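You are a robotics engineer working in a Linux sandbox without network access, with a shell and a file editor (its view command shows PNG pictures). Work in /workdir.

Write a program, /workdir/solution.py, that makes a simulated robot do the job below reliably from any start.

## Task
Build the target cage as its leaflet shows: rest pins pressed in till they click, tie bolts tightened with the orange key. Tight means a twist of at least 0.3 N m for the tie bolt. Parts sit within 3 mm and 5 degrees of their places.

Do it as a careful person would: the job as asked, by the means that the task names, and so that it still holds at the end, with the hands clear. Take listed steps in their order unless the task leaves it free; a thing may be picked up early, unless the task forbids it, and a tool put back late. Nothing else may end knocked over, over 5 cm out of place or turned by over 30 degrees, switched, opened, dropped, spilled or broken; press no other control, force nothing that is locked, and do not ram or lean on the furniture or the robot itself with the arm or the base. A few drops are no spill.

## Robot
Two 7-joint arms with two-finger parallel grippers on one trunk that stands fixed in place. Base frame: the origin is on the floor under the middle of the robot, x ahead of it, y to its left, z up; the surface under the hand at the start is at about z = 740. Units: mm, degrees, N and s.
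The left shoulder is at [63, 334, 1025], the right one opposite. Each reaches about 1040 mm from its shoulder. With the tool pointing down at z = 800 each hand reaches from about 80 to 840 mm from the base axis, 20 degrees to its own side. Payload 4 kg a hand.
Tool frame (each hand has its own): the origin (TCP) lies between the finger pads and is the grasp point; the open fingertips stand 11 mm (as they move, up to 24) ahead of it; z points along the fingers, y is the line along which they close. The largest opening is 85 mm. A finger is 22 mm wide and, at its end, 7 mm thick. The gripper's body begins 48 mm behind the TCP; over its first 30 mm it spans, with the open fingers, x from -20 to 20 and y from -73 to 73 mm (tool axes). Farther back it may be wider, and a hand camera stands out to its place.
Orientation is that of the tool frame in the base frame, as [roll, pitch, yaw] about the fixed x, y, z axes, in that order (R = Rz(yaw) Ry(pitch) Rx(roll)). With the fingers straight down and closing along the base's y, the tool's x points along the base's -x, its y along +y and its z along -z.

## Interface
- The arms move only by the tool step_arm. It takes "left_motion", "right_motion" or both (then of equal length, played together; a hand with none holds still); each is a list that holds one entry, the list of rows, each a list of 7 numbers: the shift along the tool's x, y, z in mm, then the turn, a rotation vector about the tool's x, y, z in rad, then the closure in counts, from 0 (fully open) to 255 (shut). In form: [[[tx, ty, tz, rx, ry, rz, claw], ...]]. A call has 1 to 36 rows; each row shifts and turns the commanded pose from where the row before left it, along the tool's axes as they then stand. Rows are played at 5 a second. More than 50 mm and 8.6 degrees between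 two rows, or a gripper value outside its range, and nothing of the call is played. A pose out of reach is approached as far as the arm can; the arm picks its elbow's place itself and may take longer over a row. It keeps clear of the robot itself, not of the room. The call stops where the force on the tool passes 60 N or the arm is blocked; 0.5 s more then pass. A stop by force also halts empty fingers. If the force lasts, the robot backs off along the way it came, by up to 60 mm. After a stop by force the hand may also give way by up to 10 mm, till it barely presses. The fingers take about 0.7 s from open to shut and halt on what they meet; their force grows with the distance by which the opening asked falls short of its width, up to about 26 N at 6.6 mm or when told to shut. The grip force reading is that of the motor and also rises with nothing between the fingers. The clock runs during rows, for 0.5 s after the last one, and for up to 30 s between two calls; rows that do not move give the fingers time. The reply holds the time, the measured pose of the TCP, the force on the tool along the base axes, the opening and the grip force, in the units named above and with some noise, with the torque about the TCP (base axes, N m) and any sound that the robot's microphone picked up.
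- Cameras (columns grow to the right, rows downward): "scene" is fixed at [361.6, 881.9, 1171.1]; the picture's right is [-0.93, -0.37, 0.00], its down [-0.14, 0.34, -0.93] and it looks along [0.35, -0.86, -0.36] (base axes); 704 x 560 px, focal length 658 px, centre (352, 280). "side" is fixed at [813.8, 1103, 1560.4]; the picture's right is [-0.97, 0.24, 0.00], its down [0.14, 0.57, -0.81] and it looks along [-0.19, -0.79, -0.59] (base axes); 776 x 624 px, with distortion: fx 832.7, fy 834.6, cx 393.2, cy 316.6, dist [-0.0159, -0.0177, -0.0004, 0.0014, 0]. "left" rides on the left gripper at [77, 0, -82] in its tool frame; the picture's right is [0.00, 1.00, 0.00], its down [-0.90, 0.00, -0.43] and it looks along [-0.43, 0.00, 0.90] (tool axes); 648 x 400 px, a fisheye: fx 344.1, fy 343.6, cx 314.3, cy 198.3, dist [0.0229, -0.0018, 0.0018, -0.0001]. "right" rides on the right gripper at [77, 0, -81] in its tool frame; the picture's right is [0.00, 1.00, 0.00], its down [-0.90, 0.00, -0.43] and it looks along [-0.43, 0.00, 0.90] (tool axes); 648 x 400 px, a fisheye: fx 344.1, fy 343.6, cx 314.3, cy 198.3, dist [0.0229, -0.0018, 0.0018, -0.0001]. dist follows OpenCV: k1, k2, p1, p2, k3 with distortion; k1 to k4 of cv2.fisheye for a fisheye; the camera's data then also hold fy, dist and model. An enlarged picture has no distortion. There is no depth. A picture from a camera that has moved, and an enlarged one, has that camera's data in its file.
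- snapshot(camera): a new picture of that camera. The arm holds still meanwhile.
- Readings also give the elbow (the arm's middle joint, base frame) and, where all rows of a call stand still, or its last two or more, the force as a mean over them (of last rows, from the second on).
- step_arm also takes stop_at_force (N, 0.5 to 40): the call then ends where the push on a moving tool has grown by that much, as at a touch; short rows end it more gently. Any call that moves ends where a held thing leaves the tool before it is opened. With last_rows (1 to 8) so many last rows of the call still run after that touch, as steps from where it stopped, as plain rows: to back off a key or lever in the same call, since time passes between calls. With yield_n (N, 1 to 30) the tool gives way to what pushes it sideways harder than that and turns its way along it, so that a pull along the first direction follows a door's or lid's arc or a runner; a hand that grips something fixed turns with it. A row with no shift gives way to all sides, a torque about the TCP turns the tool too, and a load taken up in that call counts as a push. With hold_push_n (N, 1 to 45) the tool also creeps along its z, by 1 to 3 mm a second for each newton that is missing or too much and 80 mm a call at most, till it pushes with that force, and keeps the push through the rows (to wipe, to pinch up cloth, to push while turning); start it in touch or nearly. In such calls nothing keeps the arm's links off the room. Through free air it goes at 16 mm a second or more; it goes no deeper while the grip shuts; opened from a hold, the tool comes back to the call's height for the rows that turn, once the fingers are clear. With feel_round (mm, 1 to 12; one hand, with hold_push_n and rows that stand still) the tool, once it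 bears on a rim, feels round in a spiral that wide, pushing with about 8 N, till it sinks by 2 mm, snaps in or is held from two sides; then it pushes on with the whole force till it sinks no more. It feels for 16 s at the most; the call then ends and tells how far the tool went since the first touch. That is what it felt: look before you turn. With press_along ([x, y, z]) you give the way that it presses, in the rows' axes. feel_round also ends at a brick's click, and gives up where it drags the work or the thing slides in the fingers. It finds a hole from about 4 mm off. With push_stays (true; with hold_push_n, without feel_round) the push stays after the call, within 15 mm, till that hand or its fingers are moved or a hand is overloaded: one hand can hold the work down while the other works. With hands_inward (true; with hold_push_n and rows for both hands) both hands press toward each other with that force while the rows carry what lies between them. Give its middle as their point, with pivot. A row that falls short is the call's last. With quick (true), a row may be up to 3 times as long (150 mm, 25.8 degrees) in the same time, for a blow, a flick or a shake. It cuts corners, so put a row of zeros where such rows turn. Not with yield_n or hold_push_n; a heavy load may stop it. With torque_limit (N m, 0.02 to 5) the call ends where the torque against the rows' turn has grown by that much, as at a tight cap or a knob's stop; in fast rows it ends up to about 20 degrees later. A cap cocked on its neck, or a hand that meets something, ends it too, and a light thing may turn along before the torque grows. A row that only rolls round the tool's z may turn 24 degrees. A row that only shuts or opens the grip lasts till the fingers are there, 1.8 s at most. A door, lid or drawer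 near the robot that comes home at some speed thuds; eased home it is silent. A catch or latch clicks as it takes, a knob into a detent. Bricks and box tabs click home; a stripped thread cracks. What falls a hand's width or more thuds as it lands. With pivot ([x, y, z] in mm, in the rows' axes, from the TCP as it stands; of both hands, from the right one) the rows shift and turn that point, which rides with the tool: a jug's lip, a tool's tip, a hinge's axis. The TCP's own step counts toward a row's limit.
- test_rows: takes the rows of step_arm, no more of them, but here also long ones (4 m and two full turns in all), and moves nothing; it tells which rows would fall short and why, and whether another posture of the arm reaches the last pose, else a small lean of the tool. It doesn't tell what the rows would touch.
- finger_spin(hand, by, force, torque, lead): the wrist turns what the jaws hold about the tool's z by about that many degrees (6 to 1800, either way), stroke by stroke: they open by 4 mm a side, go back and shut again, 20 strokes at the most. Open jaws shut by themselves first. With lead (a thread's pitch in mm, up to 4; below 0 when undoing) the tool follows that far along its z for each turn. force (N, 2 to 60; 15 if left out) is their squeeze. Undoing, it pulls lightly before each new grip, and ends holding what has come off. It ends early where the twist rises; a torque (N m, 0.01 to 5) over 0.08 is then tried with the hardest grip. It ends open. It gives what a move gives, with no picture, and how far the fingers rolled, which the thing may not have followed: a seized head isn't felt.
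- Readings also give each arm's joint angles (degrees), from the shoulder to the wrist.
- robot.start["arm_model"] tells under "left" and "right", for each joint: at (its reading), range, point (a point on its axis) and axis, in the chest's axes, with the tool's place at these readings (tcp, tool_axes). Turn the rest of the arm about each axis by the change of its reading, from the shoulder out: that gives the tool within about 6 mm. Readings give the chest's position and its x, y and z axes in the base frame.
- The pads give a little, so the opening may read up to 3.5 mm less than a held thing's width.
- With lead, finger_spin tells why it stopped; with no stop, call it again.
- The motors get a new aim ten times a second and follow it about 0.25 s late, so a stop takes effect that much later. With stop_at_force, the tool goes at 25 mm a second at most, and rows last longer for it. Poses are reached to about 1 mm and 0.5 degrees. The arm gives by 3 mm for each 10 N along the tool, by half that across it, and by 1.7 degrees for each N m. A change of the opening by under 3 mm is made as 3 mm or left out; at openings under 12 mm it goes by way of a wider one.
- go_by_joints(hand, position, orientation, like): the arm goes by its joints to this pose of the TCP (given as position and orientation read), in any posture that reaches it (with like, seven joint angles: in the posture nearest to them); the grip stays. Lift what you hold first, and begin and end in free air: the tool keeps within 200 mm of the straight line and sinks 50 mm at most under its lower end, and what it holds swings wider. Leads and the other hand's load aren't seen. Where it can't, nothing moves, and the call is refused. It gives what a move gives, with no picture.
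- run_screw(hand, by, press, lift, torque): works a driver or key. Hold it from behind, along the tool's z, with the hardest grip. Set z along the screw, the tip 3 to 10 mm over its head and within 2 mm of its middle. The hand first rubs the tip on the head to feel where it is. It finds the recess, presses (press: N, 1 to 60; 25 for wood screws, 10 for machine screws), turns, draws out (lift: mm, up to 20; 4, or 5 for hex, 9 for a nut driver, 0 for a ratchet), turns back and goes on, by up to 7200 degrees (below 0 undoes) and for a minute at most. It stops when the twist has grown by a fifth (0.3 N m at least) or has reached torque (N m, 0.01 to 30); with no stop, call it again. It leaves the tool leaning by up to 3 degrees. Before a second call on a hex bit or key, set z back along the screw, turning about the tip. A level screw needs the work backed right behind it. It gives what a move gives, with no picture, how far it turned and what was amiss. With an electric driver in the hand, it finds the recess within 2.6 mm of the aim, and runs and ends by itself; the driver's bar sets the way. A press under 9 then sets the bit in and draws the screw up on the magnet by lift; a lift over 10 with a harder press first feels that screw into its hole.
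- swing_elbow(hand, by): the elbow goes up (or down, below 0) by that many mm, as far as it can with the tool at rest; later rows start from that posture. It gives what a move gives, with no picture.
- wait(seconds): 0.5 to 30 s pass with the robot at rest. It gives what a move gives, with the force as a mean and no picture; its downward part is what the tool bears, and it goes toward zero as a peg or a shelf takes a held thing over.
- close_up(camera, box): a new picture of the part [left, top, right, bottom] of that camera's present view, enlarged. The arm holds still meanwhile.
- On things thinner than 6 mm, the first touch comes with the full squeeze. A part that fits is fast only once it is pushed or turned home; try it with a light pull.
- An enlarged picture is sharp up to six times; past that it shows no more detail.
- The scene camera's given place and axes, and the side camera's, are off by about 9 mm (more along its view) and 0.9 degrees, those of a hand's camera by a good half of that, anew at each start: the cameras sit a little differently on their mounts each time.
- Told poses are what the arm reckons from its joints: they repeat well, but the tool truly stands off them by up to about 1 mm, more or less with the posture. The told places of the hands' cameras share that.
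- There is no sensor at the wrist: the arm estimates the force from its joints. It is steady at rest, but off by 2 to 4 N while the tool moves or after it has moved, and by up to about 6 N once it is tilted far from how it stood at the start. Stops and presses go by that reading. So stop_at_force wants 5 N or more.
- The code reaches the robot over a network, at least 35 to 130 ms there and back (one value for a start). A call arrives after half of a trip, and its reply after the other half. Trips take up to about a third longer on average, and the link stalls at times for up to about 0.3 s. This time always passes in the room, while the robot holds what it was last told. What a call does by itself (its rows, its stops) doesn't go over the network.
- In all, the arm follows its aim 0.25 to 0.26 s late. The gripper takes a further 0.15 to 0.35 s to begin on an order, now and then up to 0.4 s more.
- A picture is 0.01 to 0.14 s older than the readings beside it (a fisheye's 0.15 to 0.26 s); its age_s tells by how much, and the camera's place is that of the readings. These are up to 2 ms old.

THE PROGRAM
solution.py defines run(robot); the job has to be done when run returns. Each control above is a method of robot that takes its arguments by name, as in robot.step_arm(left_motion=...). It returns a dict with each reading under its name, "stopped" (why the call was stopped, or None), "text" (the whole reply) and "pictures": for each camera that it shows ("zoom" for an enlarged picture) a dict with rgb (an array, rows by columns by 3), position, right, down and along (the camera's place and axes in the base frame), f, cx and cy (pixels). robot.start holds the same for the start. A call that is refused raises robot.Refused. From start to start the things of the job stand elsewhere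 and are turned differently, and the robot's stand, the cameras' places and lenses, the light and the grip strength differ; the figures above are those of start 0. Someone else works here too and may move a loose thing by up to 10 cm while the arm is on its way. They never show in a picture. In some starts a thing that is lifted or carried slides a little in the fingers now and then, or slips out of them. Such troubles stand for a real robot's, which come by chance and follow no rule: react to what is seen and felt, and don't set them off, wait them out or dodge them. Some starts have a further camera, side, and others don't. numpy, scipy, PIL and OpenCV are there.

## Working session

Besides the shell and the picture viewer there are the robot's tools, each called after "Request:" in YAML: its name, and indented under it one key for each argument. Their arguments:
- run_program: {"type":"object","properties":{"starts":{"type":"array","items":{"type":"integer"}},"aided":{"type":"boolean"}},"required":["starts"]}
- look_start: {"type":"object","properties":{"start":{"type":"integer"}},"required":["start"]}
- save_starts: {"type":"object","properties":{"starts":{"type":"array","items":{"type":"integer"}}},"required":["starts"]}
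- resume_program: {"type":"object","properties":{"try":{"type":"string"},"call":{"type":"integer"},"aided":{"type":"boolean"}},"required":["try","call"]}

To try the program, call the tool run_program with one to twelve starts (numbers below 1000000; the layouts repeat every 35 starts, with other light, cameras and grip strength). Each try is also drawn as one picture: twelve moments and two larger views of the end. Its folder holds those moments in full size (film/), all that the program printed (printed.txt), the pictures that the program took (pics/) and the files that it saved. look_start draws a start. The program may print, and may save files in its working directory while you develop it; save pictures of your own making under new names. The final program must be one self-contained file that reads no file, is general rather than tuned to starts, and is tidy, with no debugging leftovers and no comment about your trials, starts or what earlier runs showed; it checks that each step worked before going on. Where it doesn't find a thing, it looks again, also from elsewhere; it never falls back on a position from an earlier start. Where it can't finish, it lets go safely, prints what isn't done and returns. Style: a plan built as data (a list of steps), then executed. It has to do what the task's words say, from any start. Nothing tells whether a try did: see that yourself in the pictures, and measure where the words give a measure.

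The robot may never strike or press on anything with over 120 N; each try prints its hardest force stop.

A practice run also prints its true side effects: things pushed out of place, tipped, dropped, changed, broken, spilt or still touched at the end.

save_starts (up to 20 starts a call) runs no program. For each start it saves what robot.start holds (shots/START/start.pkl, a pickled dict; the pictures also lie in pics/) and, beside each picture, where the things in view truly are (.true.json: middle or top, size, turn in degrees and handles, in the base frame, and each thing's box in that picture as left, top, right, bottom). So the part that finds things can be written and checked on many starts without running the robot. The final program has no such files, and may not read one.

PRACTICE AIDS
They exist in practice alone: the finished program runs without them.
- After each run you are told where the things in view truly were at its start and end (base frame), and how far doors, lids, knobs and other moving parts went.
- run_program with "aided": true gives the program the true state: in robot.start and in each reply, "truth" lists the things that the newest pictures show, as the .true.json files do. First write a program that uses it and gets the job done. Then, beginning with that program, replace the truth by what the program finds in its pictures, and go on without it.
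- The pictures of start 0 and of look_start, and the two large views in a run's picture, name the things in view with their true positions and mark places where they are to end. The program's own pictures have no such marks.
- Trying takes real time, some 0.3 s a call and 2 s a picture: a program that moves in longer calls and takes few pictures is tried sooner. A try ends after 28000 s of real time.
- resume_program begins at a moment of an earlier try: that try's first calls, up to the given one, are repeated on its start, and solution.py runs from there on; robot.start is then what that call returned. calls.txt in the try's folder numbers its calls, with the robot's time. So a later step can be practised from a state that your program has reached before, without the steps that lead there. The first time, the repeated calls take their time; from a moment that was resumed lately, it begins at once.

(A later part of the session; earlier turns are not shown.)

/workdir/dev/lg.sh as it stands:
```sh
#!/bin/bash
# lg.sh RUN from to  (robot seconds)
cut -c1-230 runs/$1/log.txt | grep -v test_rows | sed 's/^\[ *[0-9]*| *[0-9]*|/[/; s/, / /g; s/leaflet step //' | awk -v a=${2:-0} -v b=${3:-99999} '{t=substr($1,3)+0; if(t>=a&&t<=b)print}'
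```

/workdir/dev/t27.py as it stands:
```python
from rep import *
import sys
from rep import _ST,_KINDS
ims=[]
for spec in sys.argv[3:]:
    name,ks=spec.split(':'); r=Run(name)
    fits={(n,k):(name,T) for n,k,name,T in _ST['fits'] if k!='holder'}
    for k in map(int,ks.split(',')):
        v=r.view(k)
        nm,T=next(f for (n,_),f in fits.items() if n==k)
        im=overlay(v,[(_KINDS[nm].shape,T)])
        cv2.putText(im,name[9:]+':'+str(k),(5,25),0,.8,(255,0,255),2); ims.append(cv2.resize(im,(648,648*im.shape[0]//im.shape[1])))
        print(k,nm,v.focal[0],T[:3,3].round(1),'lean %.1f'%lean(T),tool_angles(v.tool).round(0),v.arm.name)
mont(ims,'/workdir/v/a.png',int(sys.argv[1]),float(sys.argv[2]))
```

View /workdir/v/a.png

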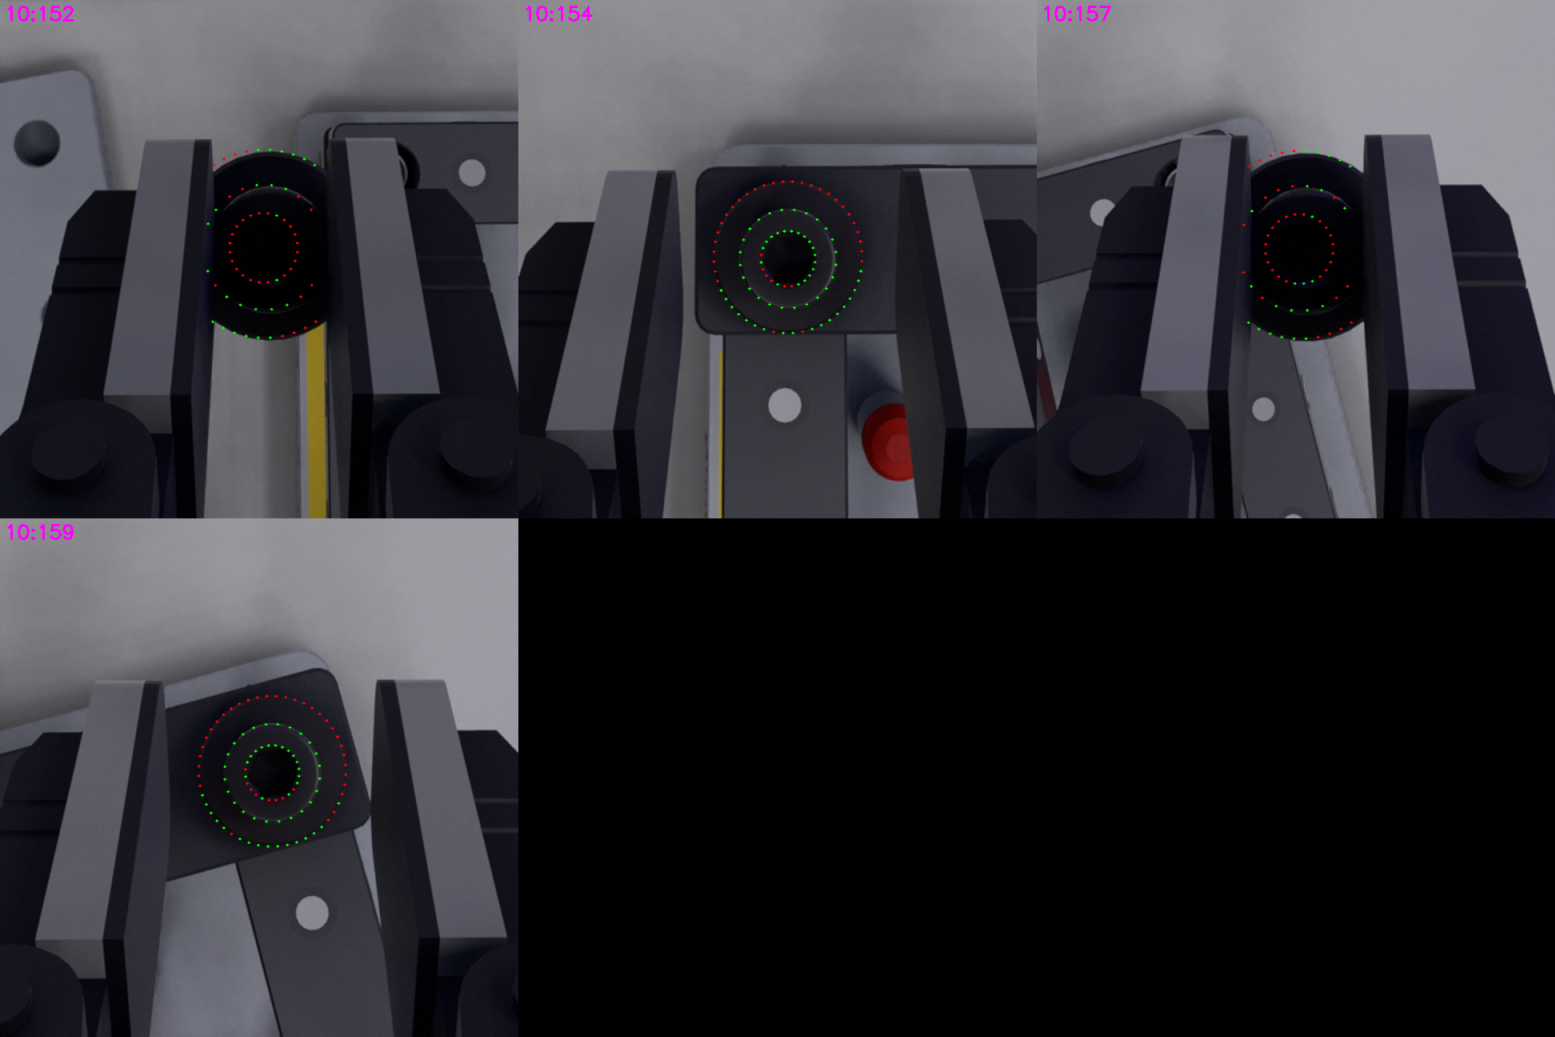

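```bash
cd /workdir/dev; python t27.py 3 0.7 025_start31:182,184,195,197,217,235; cat ../src/h_moves.py
```

```text
182 tie bolt 974.7 [ 693.8 -283.1  925.1] lean 0.4 [31. 57. -0.] right
184 tie bolt 1415.0 [ 695.2 -279.9  881. ] lean 7.7 [32. 58. -0.] right
195 tie bolt 996.8 [ 691.7 -280.6  925.4] lean 0.3 [-29.  57.   0.] right
197 tie bolt 1427.6 [ 696.  -283.1  880.7] lean 9.0 [-29.  56.  -0.] right
217 tie bolt 1409.5 [ 700.5 -286.5  879.6] lean 11.1 [-29.  58.   1.] right
235 tie bolt 1422.0 [ 690.8 -280.   885.5] lean 0.2 [-30.  57.   1.] right


# ---------------------------------------------------------------- choosing how to take and put a part

TILTS = np.arange(-35.0, 66, 5)
ROOM_COSTS = (np.inf, 1.5, 0.3, 0.0)
TAKE_PLAY, NARROW_PLAY, RELEASE_PLAY = 12, 6, 9       # by how much the fingers stand wider than the part


@dataclass
class Hold:
    """A way to take a part: the grip, the hand's turn from it, its tilt, and how far the pads are off its point."""
    grip: Grip
    way: float
    tilt: float
    shift: float = 0.0

    def tool(self, kind, T):
        """The tool's pose for a part at T: the pads as deep as its floor allows. None if that is too little."""
        point = carry(T, self.grip.point)
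        headroom = self.grip.headroom or point[2] - lowest(kind, T) - 2.0
        cos, sin = np.cos(np.radians(self.tilt)), np.sin(np.radians(self.tilt))
        side = 11 - (11 - np.clip(1.5 * headroom / (cos + abs(sin)), 5, 11)) * min(1.0, abs(self.tilt) / 15)
        depth = min(11.0, (headroom - side * abs(sin)) / cos)
        pads = pose((np.sign(sin) * (side - 11) + self.shift, 0, finger_tip(self.grip.width) - depth))
        heading = azimuth(T[:3, :3] @ self.grip.across) + self.way
        return tool_pose(point, heading, self.tilt) @ inverse(pads) if depth > 2.2 else None

    def held(self, T, tool):
        """The part's pose in the tool frame, once the pads have squared it."""
        local = inverse(tool) @ T
        across, point = local[:3, :3] @ self.grip.across, carry(local, self.grip.point)
        squaring = twisted(np.eye(4), np.r_[0, 0, 0, np.cross(across, (0, np.sign(across[1]), 0))])
        return pose(point * (1, 0, 1)) @ squaring @ inverse(pose(point)) @ local


@dataclass
class Move:
    cost: float
    arm: Arm
    thing: Thing
    hold: Hold
    take: np.ndarray
    place: tuple
    put: np.ndarray
    opening: float      # on the way to the part


def pose_of(place):
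    """A place is a holder and a pose that counts from it, or None and a pose in the base frame."""
    holder, local = place
    return local if holder is None else holder.pose @ local


def ways_to_take(kind, T, tilts=TILTS):
    """(hold, tool pose, pose in the hand) for a part at T."""
    return known_ways(kind, T.tobytes(), tuple(tilts))


@functools.lru_cache(64)
def known_ways(kind, pose_bytes, tilts):
    T, ways, slack = np.frombuffer(pose_bytes).reshape(4, 4), [], 0.14 if kind.is_round else 0.28
    grips = [grip for grip in kind.grips
             if abs(T[2, :3] @ grip.across) < slack and grip.leans[0] <= off_plumb(T) <= grip.leans[1]]
    for hold in itertools.starmap(Hold, itertools.product(grips, (90, -90), tilts)):
        tool = hold.tool(kind, T)
        if tool is not None and fits_in_hand(kind, held := hold.held(T, tool)):
            ways.append((hold, tool, held))
    return ways


def fits_in_hand(kind, held):
    x, _, z = carry(held, kind.shape.skin(7.0)).T
    return np.all(z > np.maximum(-72, -22 - 0.8 * np.maximum(np.abs(x) - 25, 0)))


def inside(things, points, margin):
    """Which of the points lie in any of the things, grown by the margin."""
    found = np.zeros(len(points), bool)
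    for thing in things:
        shape, local = thing.kind.shape, carry(inverse(thing.pose), points)
        for planes, middle, radius in zip(shape.solids, shape.middles, shape.radii):
            near = np.flatnonzero(np.linalg.norm(local - middle, axis=1) < radius + abs(margin))
            found[near] |= (local[near] @ planes[:, :3].T + planes[:, 3]).max(1) < margin
    return found


def covers(bench, thing, shift=0.0):
    """The parts under which a loose part lies, or would lie after a shift."""
    points, above = carry(raised(thing.pose, 2), thing.kind.shape.skin(7.0)) + shift, thing.pose[:3, 3] + 5000 * UP
    return [other for other in bench.parts() if other is not thing and not thing.holder and
            (under := hidden(*other.body, above, points, -1.5)).any() and not inside([other], points[under], 0).all()]


def room_cost(relief, tool, width, play):
    hand = hand_shape(round(width + play), round(width))
    if relief.gap(carry(tool, hand.hull), 0) < 0.8:
        return np.inf
    return ROOM_COSTS[relief.room(carry(tool, hand.skin(7.0)))]


def posture_costs(arm, tools, lift):
    """Strain and awkwardness of tool poses from which the hand has to rise by lift."""
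    tilt = np.degrees(np.arcsin(np.clip(tools[..., 2, 0], -1, 1)))
    fit = (np.abs(tools[..., 2, 1]) < 0.3) & (tools[..., 2, 2] < -0.3) & (tilt > -40)
    lifted = tools.copy()
    lifted[..., 2, 3] += lift
    costs = np.full(fit.shape, np.inf)
    costs[fit] = np.maximum(arm.strain(tools[fit]), arm.strain(lifted[fit])) + ((tilt[fit] - 12) / 55) ** 2
    return costs + 0.25 * (np.abs(tilt - 39) < 12)


def entry_depth(relief, kind, T):
    """How far above T a part first meets what it sits in or on."""
    return max(0.0, -float(relief.gap(carry(T, kind.shape.skin(3.0)), 0)))


def moves(bench, arms, thing, places, without=(), tilts=TILTS):
    """Ways, the best first, for the (arm, cost) pairs to bring the thing to one of the places."""
    kind, ways = thing.kind, ways_to_take(thing.kind, thing.pose, tilts)
    others = Relief(bench.table, [other for other in bench.loose() if other is not thing and other not in without])
    goals = [pose_of(place) for place in places]
    free = [k for k, goal in enumerate(goals) if others.gap(carry(raised(goal, 3), kind.shape.skin(7.0)), 0) > 0]
    if not ways or not free or set(covers(bench, thing)) - set(without):
        return
    relief = bench.relief([thing, *without])
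    takes, helds = (np.array([way[k] for way in ways]) for k in (1, 2))
    puts = np.array([goals[k] for k in free])[:, None] @ np.linalg.inv(helds)
    lifts = [entry_depth(relief, kind, T) + 45 for T in (thing.pose, goals[free[0]])]
    awkward = np.array([way[0].grip.cost for way in ways])
    bounds = np.array([cost + awkward + posture_costs(arm, takes, lifts[0]) + posture_costs(arm, puts, lifts[1])
                       for arm, cost in arms])
    known, queue = {}, []

    def room(tool, width, play):
        key = tool.round(1).tobytes(), width, play
        if key not in known:
            known[key] = room_cost(relief, tool, width, play)
        return known[key]

    for flat in np.argsort(bounds, axis=None)[:np.isfinite(bounds).sum()]:
        a, g, w = np.unravel_index(flat, bounds.shape)
        while queue and queue[0][0] <= bounds[a, g, w]:
            yield heapq.heappop(queue)[2]
        hold, play = ways[w][0], TAKE_PLAY
        cost = room(takes[w], hold.grip.width, play)
        if cost > 1:
            cost, play = min((cost, play), (room(takes[w], hold.grip.width, NARROW_PLAY) + 0.6, NARROW_PLAY))
        if np.isfinite(cost):
            cost += bounds[a, g, w] + room(puts[g, w], hold.grip.width, RELEASE_PLAY)
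        if np.isfinite(cost):
            move = Move(cost, arms[a][0], thing, hold, takes[w], places[free[g]], puts[g, w], hold.grip.width + play)
            heapq.heappush(queue, (cost, flat, move))
    yield from (entry[2] for entry in sorted(queue))


def places_at(holder, kind, local, spins=None):
    return [(holder, local @ likeness) for likeness in spins or kind.likenesses]


def free_holes(bench, kind):
    """Places in the rack or the stand where a part of this kind can wait."""
    spins = [spin @ flip for spin in turns("z", range(0, 360, 30)) for flip in turns("x", (0, 180))] if kind is POST else None
    return [place for holder in bench.all(RACK) + bench.all(STAND) for other, local in holder.kind.holes
            if other is kind and bench.occupant(holder, local) is None for place in places_at(holder, kind, local, spins)]


def free_spots(bench, thing, relief, count=30):
    """Places on the table or the stand, between the fixtures and away from the plate, where the thing can lie for a while."""
    kind, plate = thing.kind, bench.the(PLATE)
    rest = kind.resting(max(kind.rests, key=lambda T: T[2, :3] @ thing.pose[2, :3]), 0)
    outline = carry(rest, kind.shape.skin(7.0)) * (1, 1, 0)
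    grid = plate.pose[:2, 3] + np.mgrid[-400:401:20, -400:401:20].reshape(2, -1).T
    grid = grid[bench.overhang(grid) < -15]
    options = []
    for yaw in range(0, 180, 15):
        points = carry(turn("z", yaw), outline[:: max(1, len(outline) // 60)]) + np.c_[grid, np.zeros(len(grid))][:, None]
        floor = relief.height(points, 0).min(1)
        to_plate = np.maximum(np.abs(carry(inverse(plate.pose), points)[..., :2]) - (100, 55), 0)
        to_plate = np.linalg.norm(to_plate, axis=-1).min(1)
        on_table = bench.overhang(points).max(1) < 0
        clear = sum(relief.height(points + 14 * level(angle), 2).max(1) < floor + 1 for angle in range(0, 360, 45))
        usable = on_table & (relief.height(points, 2).max(1) < floor + 1) & (floor < bench.table + STAND_THICKNESS + 1) & (to_plate > 50)
        costs = (8 - clear) / 3 - np.minimum(to_plate, 110) / 40 + np.linalg.norm(grid - thing.pose[:2, 3], axis=1) / 400
        options += [(costs[k], upright((*grid[k], floor[k]), yaw)) for k in np.flatnonzero(usable)]
    chosen = []
    for _, T in sorted(options, key=lambda option: option[0]):
        if len(chosen) < count and all(distance(T, S) > 45 or abs(wrap(yaw_of(T) - yaw_of(S), 180)) > 20 for S in chosen):
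            chosen.append(T)
    return [(None, T @ half @ rest) for T in chosen for half in turns("z", (0, 180))]
```

View /workdir/v/a.png

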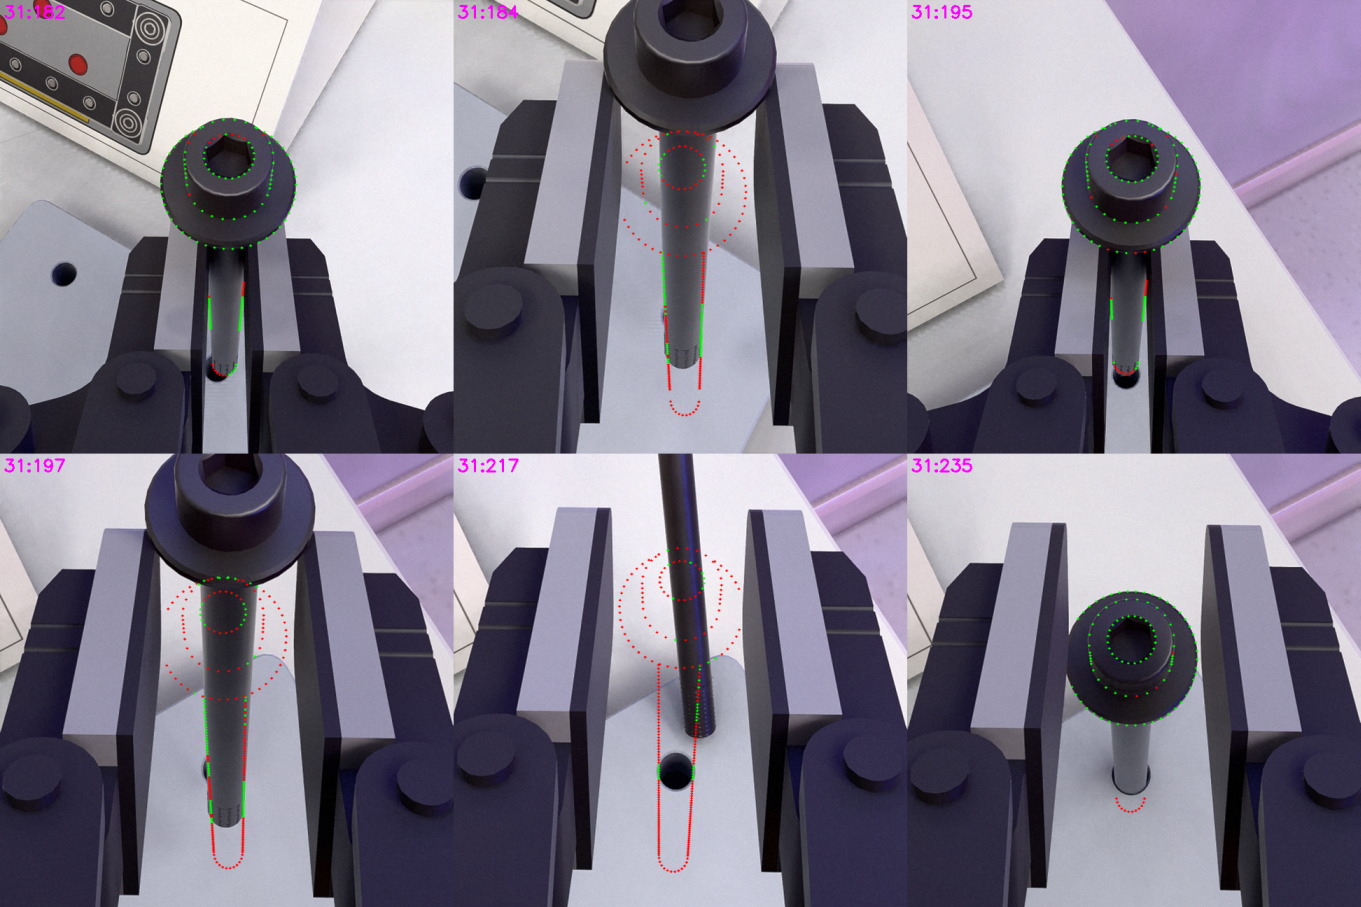

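```bash
cd /workdir; dev/lg.sh 025_start10 500 600 | grep -v "holder plate"; dev/lg.sh 025_start10 1409 1960 | grep -v "holder plate" | cut -c1-170
```

```text
[t500|c346|v85] load long bar 0.97 223 [-0.54 0.87 0.08 0.05 -0.07 0.02] | err [-0.0 -1.5 -1.2] -10.0 0
[t504|c349|v86] lower 7.0 5.86 5.86 [0.44 0.53] [-0.8 -0.5 -0.8] 
[t507|c352|v87] load long bar 0.97 226 [-0.06 0.01 -0.0 0.01 -0.07 -0.03] | err [-0.8 -1.2 -1.1] -11.0 1
[t510|c355|v88] lower 7.0 6.09 6.09 [0.54 -0.99] [-1.1 0.0 -0.7] 
[t513|c358|v89] load long bar 0.98 229 [-0.01 -0.0 -0.0 0.0 0.01 -0.02] | err [-0.3 -1.3 -1.5] -11.0 1
[t517|c361|v90] lower 7.0 6.7 6.7 [0.65 -0.41] [-0.6 0.7 -1.4] 
[t519|c364|v91] load long bar 0.98 227 [0.01 0.04 -0.01 -0.05 -0.03 -0.06] | err [-1.0 -1.7 -1.9] -11.0 1
[t523|c367|v92] lower 7.0 5.81 5.81 [0.31 -0.08] [0.0 0.0 -1.1] 
[t526|c370|v93] load long bar 0.98 228 [-0.02 -0.05 -0.01 0.05 -0.07 0.03] | err [-0.2 -1.1 -2.0] -11.0 0
[t530|c373|v94] lower 7.0 6.61 6.61 [1.1 -0.19] [-0.9 -0.3 -0.3] 
[t532|c376|v95] load long bar 0.98 229 [-0.01 0.02 0.0 0.0 -0.02 -0.02] | err [-0.0 -1.5 -1.5] -12.0 0
[t536|c379|v96] lower 7.0 6.8 6.8 [0.42 -0.31] [1.2 0.0 -1.2] 
[t538|c382|v97] load long bar 0.99 230 [-0.0 0.0 -0.01 -0.0 -0.02 -0.01] | err [-0.0 -1.3 -1.1] -11.0 0
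[t542|c385|v98] lower 7.0 6.67 6.67 [0.85 -0.53] [0.7 0.0 0.8] 
[t545|c388|v99] load long bar 0.98 226 [0.01 -0.04 -0.02 0.05 -0.05 0.02] | err [-0.5 -1.6 -2.2] -12.0 1
[t549|c391|v100] lower 7.0 6.34 6.34 [0.87 0.02] [-0.5 0.7 -2.8] 
[t551|c394|v101] load long bar 0.98 226 [-0.01 0.03 0.01 0.0 0.02 -0.02] | err [-0.1 -1.5 -1.9] -12.0 0
[t555|c397|v102] lower 7.0 6.44 6.44 [0.29 -0.26] [-0.7 -1.5 -1.2] 
[t558|c400|v103] load long bar 0.98 227 [0.01 -0.0 -0.01 -0.0 -0.02 -0.0] | err [-0.6 -1.1 -1.0] -12.0 0
[t561|c403|v104] lower 7.0 6.81 6.81 [0.82 0.02] [-0.5 0.1 -0.8] 
[t563|c404|v104] TROUBLE the long bar does not go into its place 
[t563|c404|v104] STEP take stock after a surprise
[t566|c407|v105] load long bar 0.96 220 [0.01 -0.0 -0.03 -0.0 -0.05 0.0] | err [-0.2 -1.2 -1.8] 0.0 0
[t569|c409|v105] lower 0.0 -0.25 -0.25 [0.75 -0.58] [-0.7 0.0 2.5] 
[t573|c413|v106] inspect long bar 0.97 297 [0.54 -0.55 -0.02 0.0 0.0 -0.12] | err [-0.3 -1.1 -1.5] 0.0 0
[t585|c425|v110] review 4 False {}
[t585|c425|v110] STEP lay a long bar (1 of 2)
[t590|c429|v111] take long bar left 20.0 1.0 288 [-0.17 0.18 0.02 0.0 0.0 0.01] | err [-0.5 -0.9 -1.5] 0.0 0
[t595|c432|v111] grip 23.9 [-0.06 -0.3 0.04]
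[t599|c436|v112] load long bar 0.97 219 [-0.21 0.88 0.34 0.11 -0.01 -0.11] | err [-0.6 -1.7 -1.3] -10.0 0
[t1441|c799|v208] unwind left [-72.1 53.5 -84.1 87.9 -113.8 -37.7 163.1] [695.83 568.73 1068.46]
[t1462|c812|v212] review 4 False {'tie bolt': 1}
[t1462|c812|v212] review 4 True {'tie bolt': 1}
[t1511|c826|v216] review 8 True {'tie bolt': 1}
[t1559|c840|v220] review 12 True {}
[t1559|c840|v220] STEP drop in a tie bolt (2 of 4)
[t1591|c844|v221] take tie bolt left 35.0 0.96 90 [-1.73 -0.92 0.14 0.25 0.45 -0.05] | err [-0.6 -1.8 -0.9] -93.0 0
[t1596|c847|v221] grip 13.1 [-0.26 -0.19 0.74]
[t1601|c851|v222] tip 0.36 28 0.0 0.0 0
[t1601|c851|v222] load tie bolt 0.72 40 [-0.35 0.82 -0.01 -0.04 -0.49 -0.02] | err [-1.2 -1.7 -1.0] -79.0 1
[t1610|c855|v223] lower 127.5 140.99 140.99 [0.78 -0.2] [-1.2 -1.9 -1.3] 
[t1612|c858|v224] tip 0.61 36 0.0 0.0 0
[t1612|c858|v224] load tie bolt 0.61 36 [-0.02 0.13 -0.22 -0.0 -0.0 -0.0] | err [0.2 -0.8 -1.8] -78.0 0
[t1617|c862|v225] lower 127.5 139.5 139.5 [-0.21 0.14] [0.4 -0.7 -1.4] 
[t1619|c865|v226] tip 0.65 37 0.0 0.0 0
[t1619|c865|v226] load tie bolt 0.65 37 [0.17 0.01 -0.08 -0.0 0.0 -0.0] | err [-0.4 -0.3 -1.4] -75.0 1
[t1624|c869|v227] lower 127.5 140.31 140.31 [0.12 -0.92] [-1.1 -0.4 -0.8] 
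[t1626|c872|v228] tip 0.59 35 0.0 0.0 0
[t1626|c872|v228] load tie bolt 0.7 39 [0.27 0.19 -0.76 -0.0 -1.47 -0.0] | err [1.7 -0.4 -1.7] -70.0 2
[t1635|c876|v229] lower 127.5 140.98 140.98 [-0.57 0.61] [-0.9 -0.3 -2.1] 
[t1638|c879|v230] tip 0.16 20 0.47 0.14 32
[t1638|c879|v230] load tie bolt 0.16 20 [0.32 0.07 0.31 -0.0 0.0 0.0] | err [-1.0 -0.0 -1.9] -56.0 1
[t1647|c883|v231] lower 127.5 140.4 140.4 [0.26 1.03] [0.7 -0.6 -3.0] 
[t1649|c886|v232] tip 0.67 37 0.34 0.18 27
[t1649|c886|v232] load tie bolt 0.67 37 [0.68 0.03 0.42 0.0 0.0 0.0] | err [0.4 -1.1 -1.8] -56.0 2
[t1654|c890|v233] lower 127.5 141.07 141.07 [0.26 -0.93] [-0.4 -0.6 -2.2] 
[t1656|c893|v234] tip 0.55 31 0.49 0.18 38
[t1656|c893|v234] load tie bolt 0.81 40 [0.37 -0.18 -0.07 -0.02 -2.41 -0.01] | err [0.2 -0.5 -0.8] -55.0 3
[t1663|c896|v236] tip 0.5 32 0.52 0.36 43
[t1663|c896|v236] load tie bolt 0.5 32 [0.02 -0.01 -0.02 -0.0 -0.0 -0.0] | err [-0.3 -0.6 -1.1] -55.0 1
[t1672|c900|v237] lower 127.5 141.17 141.17 [0.09 0.36] [-0.8 -2.1 -0.1] 
[t1674|c903|v238] tip 0.52 34 0.45 0.4 23
[t1674|c903|v238] load tie bolt 0.52 34 [0.07 -0.0 0.01 -0.0 -0.0 -0.0] | err [0.2 0.0 -1.1] -56.0 1
[t1683|c907|v239] lower 127.5 141.33 141.33 [-0.39 -0.08] [-0.1 -1.0 -0.4] 
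[t1686|c910|v240] tip 0.53 33 0.41 0.4 19
[t1686|c910|v240] load tie bolt 0.53 33 [0.06 -0.03 -0.02 0.0 -0.0 0.0] | err [0.6 -1.5 -1.6] -56.0 1
[t1695|c914|v241] lower 127.5 140.06 140.06 [0.5 -0.06] [-0.3 -2.3 -1.4] 
[t1698|c917|v242] tip 0.59 36 0.47 0.35 26
[t1698|c917|v242] load tie bolt 0.59 36 [0.17 -0.02 0.13 -0.0 0.0 -0.0] | err [-0.6 0.1 -1.1] -56.0 1
[t1706|c921|v243] lower 127.5 140.9 140.9 [0.84 -1.6] [0.1 -1.3 -0.6] 
[t1707|c922|v243] TROUBLE the tie bolt does not go into its place 
[t1707|c922|v243] STEP take stock after a surprise
[t1711|c925|v244] tip 0.79 40 0.0 0.0 0
[t1711|c925|v244] load tie bolt 0.79 40 [0.02 -0.05 -0.16 -0.0 -0.0 -0.0] | err [-0.4 -2.2 -1.5] -63.0 1
[t1711|c926|v245] holder rack 0.89 274 320 [-1.77 0.49 -0.08] -3.31 0.1
[t1718|c929|v245] lower 26.0 -0.2 -0.2 [0.59 -0.01] [-1.1 -0.5 1.5] 
[t1724|c934|v247] holder rack 0.78 268 363 [0.15 0.43 -0.21] -3.52 0.02
[t1724|c934|v247] inspect tie bolt 0.97 90 [-3.57 0.51 -0.05 -0.1 -0.2 -0.03] | err [-2.5 -1.3 -2.3] -64.0 2
[t1732|c946|v251] review 4 False {}
[t1732|c946|v251] STEP drop in a tie bolt (2 of 4)
[t1736|c950|v252] take tie bolt left 35.0 0.99 94 [-0.51 -0.11 0.1 0.08 -0.13 -0.05] | err [-1.9 -1.0 -2.0] -64.0 2
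[t1741|c953|v252] grip 12.8 [0.17 0.14 -0.37]
[t1746|c957|v253] tip 0.03 8 0.0 0.0 0
[t1746|c957|v253] load tie bolt 0.03 8 [0.08 -0.01 0.07 0.0 0.0 0.0] | err [-2.2 -1.4 -1.1] -57.0 1
[t1756|c961|v254] lower 127.5 141.53 141.53 [-0.36 -0.6] [-0.8 -0.9 -0.8] 
[t1758|c964|v255] tip 0.03 9 0.0 0.0 0
[t1758|c964|v255] load tie bolt 0.03 9 [0.09 -0.06 0.08 0.0 0.0 0.0] | err [-3.6 -3.8 -0.9] -55.0 4
[t1767|c968|v256] lower 127.5 133.74 133.74 [0.01 -0.72] [-0.1 0.0 -1.0] 
[t1770|c971|v257] tip 0.01 6 0.0 0.0 0
[t1770|c971|v257] load tie bolt 0.01 6 [0.07 -0.04 0.05 0.0 0.0 0.0] | err [-5.3 -5.0 -0.7] -54.0 5
[t1780|c975|v258] lower 127.5 127.74 127.74 [-0.38 -0.13] [-0.5 -0.3 -1.6] 
[t1784|c978|v259] tip 0.01 5 0.0 0.0 0
[t1784|c978|v259] load tie bolt 0.01 5 [0.07 -0.03 0.06 0.0 0.0 0.0] | err [-6.2 -4.3 -1.3] -54.0 6
[t1793|c982|v260] lower 127.5 127.62 127.62 [0.53 -0.52] [-0.4 -0.4 -1.2] 
[t1796|c985|v261] tip 0.0 4 0.2 0.0 18
[t1796|c985|v261] load tie bolt 0.0 4 [0.02 -0.01 0.01 -0.0 -0.0 -0.0] | err [-7.4 -3.4 -1.2] -54.0 6
[t1813|c990|v262] lower 127.5 13.53 13.53 [1.36 -1.27] [2.1 -1.6 -0.6] 
[t1821|c993|v263] tip 0.03 10 0.42 0.26 109
[t1821|c993|v263] load tie bolt 0.03 10 [-0.04 0.02 -0.03 -0.0 -0.0 0.0]
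[t1838|c998|v264] lower 127.5 13.59 13.59 [1.85 -0.15] [2.0 -1.2 -1.3] 
[t1846|c1001|v265] tip 0.03 10 0.41 0.22 106
[t1846|c1001|v265] load tie bolt 0.03 10 [-0.07 -0.07 -0.05 -0.0 -0.0 -0.0]
[t1863|c1006|v266] lower 127.5 13.82 13.82 [-0.06 0.93] [1.0 -0.1 -1.2] 
[t1870|c1009|v267] tip 0.02 8 0.43 0.22 111
[t1870|c1009|v267] load tie bolt 0.02 8 [0.0 0.06 -0.01 0.0 -0.0 0.0]
[t1888|c1014|v268] lower 127.5 13.68 13.68 [2.14 -0.84] [1.8 -2.4 -0.4] 
[t1895|c1017|v269] tip 0.06 14 0.41 0.15 105
[t1895|c1017|v269] load tie bolt 0.06 14 [-0.07 0.01 -0.07 -0.0 -0.0 -0.0]
[t1913|c1022|v270] lower 127.5 14.42 14.42 [1.54 0.19] [2.8 -2.2 -1.6] 
[t1920|c1025|v271] tip 0.05 12 0.33 0.17 79
[t1920|c1025|v271] load tie bolt 0.05 12 [-0.11 -0.2 -0.15 0.0 -0.0 0.0]
[t1938|c1030|v272] lower 127.5 13.3 13.3 [0.64 0.15] [2.7 -1.8 -1.2] 
[t1944|c1031|v272] TROUBLE the tie bolt does not go into its place 
[t1944|c1031|v272] STEP take stock after a surprise
[t1948|c1034|v273] tip 0.01 4 0.44 0.19 113
[t1948|c1034|v273] load tie bolt 0.01 4 [0.03 -0.01 0.02 0.0 0.0 0.0]
[t1948|c1035|v274] holder rack 0.76 244 337 [-0.71 0.02 -0.08] -3.32 0.09
[t1959|c1038|v274] lower 26.0 -2.67 -2.67 [-0.37 0.71] [-0.3 -0.9 -2.3] 
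```

```bash
cd /workdir; dev/lg.sh 025_start30 275 420 | grep -v "holder plate" | cut -c1-170; echo; dev/lg.sh 025_start30 885 1200 | grep -v "holder plate" | cut -c1-170
```

```text
[t275|c143|v36] take rest pin right 10.0 0.93 150 [0.39 -0.87 0.01 -0.0 -0.0 -0.9]
[t281|c146|v36] grip 14.4 [-0.43 0.26 0.57]
[t286|c149|v36]   ! step_arm None stopped in row 12 (right hand): the held thing left the tool; the commanded pose is now the measured one
[t286|c149|v36] TROUBLE the rest pin has slipped out of the fingers 
[t286|c149|v36] STEP take stock after a surprise
[t302|c163|v40] check post [727.7 83.21 768.35] 0.68 1.2
[t302|c163|v40] check long bar [422.81 -45.06 760.44] 0.32 0.66
[t302|c163|v40] check short bar [527.01 -12.07 751.68] 0.69 0.37
[t302|c163|v40] review 4 False {'rest pin': 1}
[t302|c163|v40] check post [727.7 83.21 768.35] 0.68 1.2
[t302|c163|v40] check short bar [527.01 -12.07 751.68] 0.69 0.37
[t302|c163|v40] review 4 True {}
[t302|c163|v40] STEP press in a rest pin (2 of 3)
[t328|c169|v41] take rest pin left -35.0 0.99 185 [1.53 -0.91 -1.9 9.25 -3.64 -9.97]
[t333|c172|v41] grip 14.8 [-0.09 -0.34 -0.13]
[t334|c173|v41] TROUBLE the rest pin can't be brought to its place as it sits in the fingers 
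[t334|c173|v41] STEP take stock after a surprise
[t364|c182|v41] unwind left [-0.1 58.7 -77.6 47.1 -154.9 -92.2 70.9] [526.9 -34.18 1068.91]
[t393|c195|v45] check short bar [527.01 -12.07 751.68] 0.65 1.06
[t393|c195|v45] review 4 False {'rest pin': 1}
[t393|c195|v45] check short bar [527.01 -12.07 751.68] 0.65 1.06
[t393|c195|v45] review 4 True {}
[t393|c195|v45] STEP press in a rest pin (2 of 3)
[t408|c199|v46] take rest pin left -30.0 0.99 187 [0.69 -1.2 -0.28 -1.57 -3.6 -9.05]
[t414|c202|v46] grip 14.8 [-0.06 -0.01 0.26]

[t885|c557|v132] take tie bolt right 25.0 0.99 94 [-3.48 -1.01 0.1 0.05 0.35 0.04]
[t891|c560|v132] grip 11.6 [-0.18 0.27 0.98]
[t893|c561|v132] TROUBLE the tie bolt has slipped out of the fingers 
[t893|c561|v132] STEP take stock after a surprise
[t910|c575|v136] review 4 False {'tie bolt': 1}
[t910|c575|v136] review 4 True {'tie bolt': 1}
[t945|c587|v140] review 8 True {}
[t945|c587|v140] STEP drop in a tie bolt (1 of 4)
[t961|c591|v141] take tie bolt right 25.0 0.99 95 [0.3 -1.38 0.01 -0.14 0.01 -0.03] | err [0.1 -1.5 -0.7] -86.0 0
[t967|c594|v141] grip 11.6 [-0.17 -0.06 0.07]
[t973|c598|v142] tip 0.24 21 0.95 0.83 244
[t973|c598|v142] load tie bolt 0.45 21 [0.06 0.07 -0.0 -0.05 -0.13 -0.0] | err [-1.1 -1.0 -1.5] -128.0 1
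[t992|c603|v143] lower 127.5 0.04 0.04 [1.12 1.16] [-2.2 -0.4 4.7] 
[t995|c608|v145] inspect tie bolt 0.8 81 [0.11 -0.04 0.3 -0.02 0.37 -0.2] | err [-0.6 -1.6 -0.9] -131.0 0
[t995|c608|v145] STEP drop in a tie bolt (2 of 4)
[t998|c611|v145] unwind right [53.1 42.4 55.4 57.9 140.5 -69.8 -166.4] [666.92 -4.29 1068.96]
[t1011|c616|v146] take tie bolt right 15.0 0.98 168 [-0.43 -0.66 0.3 -0.81 -0.57 0.51] | err [0.6 -1.8 -0.4] -86.0 0
[t1017|c619|v146] grip 11.2 [-0.31 0.25 0.33]
[t1023|c623|v147] tip 0.43 28 1.0 1.0 259
[t1023|c623|v147] load tie bolt 0.66 28 [0.06 0.14 0.25 0.44 0.16 0.01] | err [0.7 -1.5 -0.9] -8.0 0
[t1037|c628|v148] lower 127.5 0.02 0.02 [-0.61 -0.22] [-0.2 1.3 2.1] 
[t1041|c633|v150] inspect tie bolt 0.81 92 [0.07 -0.28 0.55 -0.19 -0.22 0.25] | err [1.1 -1.5 -0.3] -8.0 0
[t1041|c633|v150] STEP drop in a tie bolt (3 of 4)
[t1044|c637|v151] take tie bolt right 20.0 1.0 108 [1.53 -1.17 0.11 -0.11 0.02 0.05] | err [1.8 -1.8 -0.5] -86.0 0
[t1050|c640|v151] grip 11.6 [0.75 -0.31 0.44]
[t1056|c644|v152] tip 0.32 27 1.0 0.96 258
[t1056|c644|v152] load tie bolt 0.56 27 [0.04 -0.08 0.03 0.44 0.07 0.01] | err [0.7 -1.2 -0.7] -114.0 1
[t1074|c649|v153] lower 127.5 0.4 0.4 [-0.05 0.53] [-2.7 0.9 1.2] 
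[t1078|c654|v155] inspect tie bolt 0.85 95 [-0.06 -0.05 0.74 -0.09 -0.0 0.15] | err [0.4 -0.5 -0.3] -114.0 0
[t1078|c654|v155] STEP drop in a tie bolt (4 of 4)
[t1078|c655|v155] dislodge snatch tie bolt [545.45 76.64 748.08] 4.88 [-26.76 50.0 -0.0] [0.0 0.0 0.0]
[t1089|c660|v155] TROUBLE the fingers did not get the tie bolt 
[t1089|c660|v155] STEP take stock after a surprise
[t1106|c674|v159] check tie bolt [545.45 76.64 748.08] 0.15 0.05
[t1106|c674|v159] review 4 False {}
[t1106|c674|v159] STEP drop in a tie bolt (4 of 4)
[t1111|c678|v160] take tie bolt right 15.0 0.95 134 [2.1 1.5 0.08 -1.56 0.61 -0.34]
[t1116|c681|v160] grip 11.6 [0.13 -0.24 0.45]
[t1122|c685|v161] tip 0.35 26 1.0 0.96 258
[t1122|c685|v161] load tie bolt 0.83 126 [0.68 0.93 0.18 -0.57 -0.62 -0.17]
[t1132|c689|v162] lower 127.5 118.84 118.84 [0.05 0.02] [0.3 1.7 2.2] 
[t1135|c692|v163] tip 0.8 47 1.0 1.0 260
[t1135|c692|v163] load tie bolt 0.98 47 [0.1 0.05 -0.1 0.23 -0.93 0.01]
[t1149|c697|v164] lower 127.5 0.58 0.58 [-1.67 -0.05] [-2.4 -2.0 1.2] 
[t1153|c702|v166] inspect tie bolt 0.83 93 [-0.17 -0.45 0.76 -0.13 0.06 0.12] | err [-1.0 -1.9 -18.3] 142.0 0
[t1153|c702|v166] STEP tighten a tie bolt (1 of 4)
[t1153|c703|v166] slide right long bar (0 0 0) 10.0 1.64 [-66.22 -35.21 0.0 0.0 0.0 0.0]
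[t1159|c706|v167] take long bar right 10.0 0.99 212 [0.9 -0.16 0.05 0.03 0.08 0.12] | err [0.5 -0.4 -1.0] -99.0 0
[t1164|c709|v167] grip 23.9 [-0.35 0.35 0.27]
[t1169|c711|v167] slid [10.42 5.15 -0.39] None [3.56 2.41 1.07 0.29 -0.83 0.45]
[t1174|c718|v170] STEP tighten a tie bolt (1 of 4)
[t1177|c720|v170] unwind right [56.4 33.4 66.0 74.2 139.4 -89.3 -93.1] [526.24 -106.09 1069.01]
[t1193|c726|v171] take key right 0.0 1.0 116 [-0.54 1.01 0.12 0.39 0.28 -0.68]
[t1199|c729|v171] grip 16.0 [-0.52 0.48 0.88]
```

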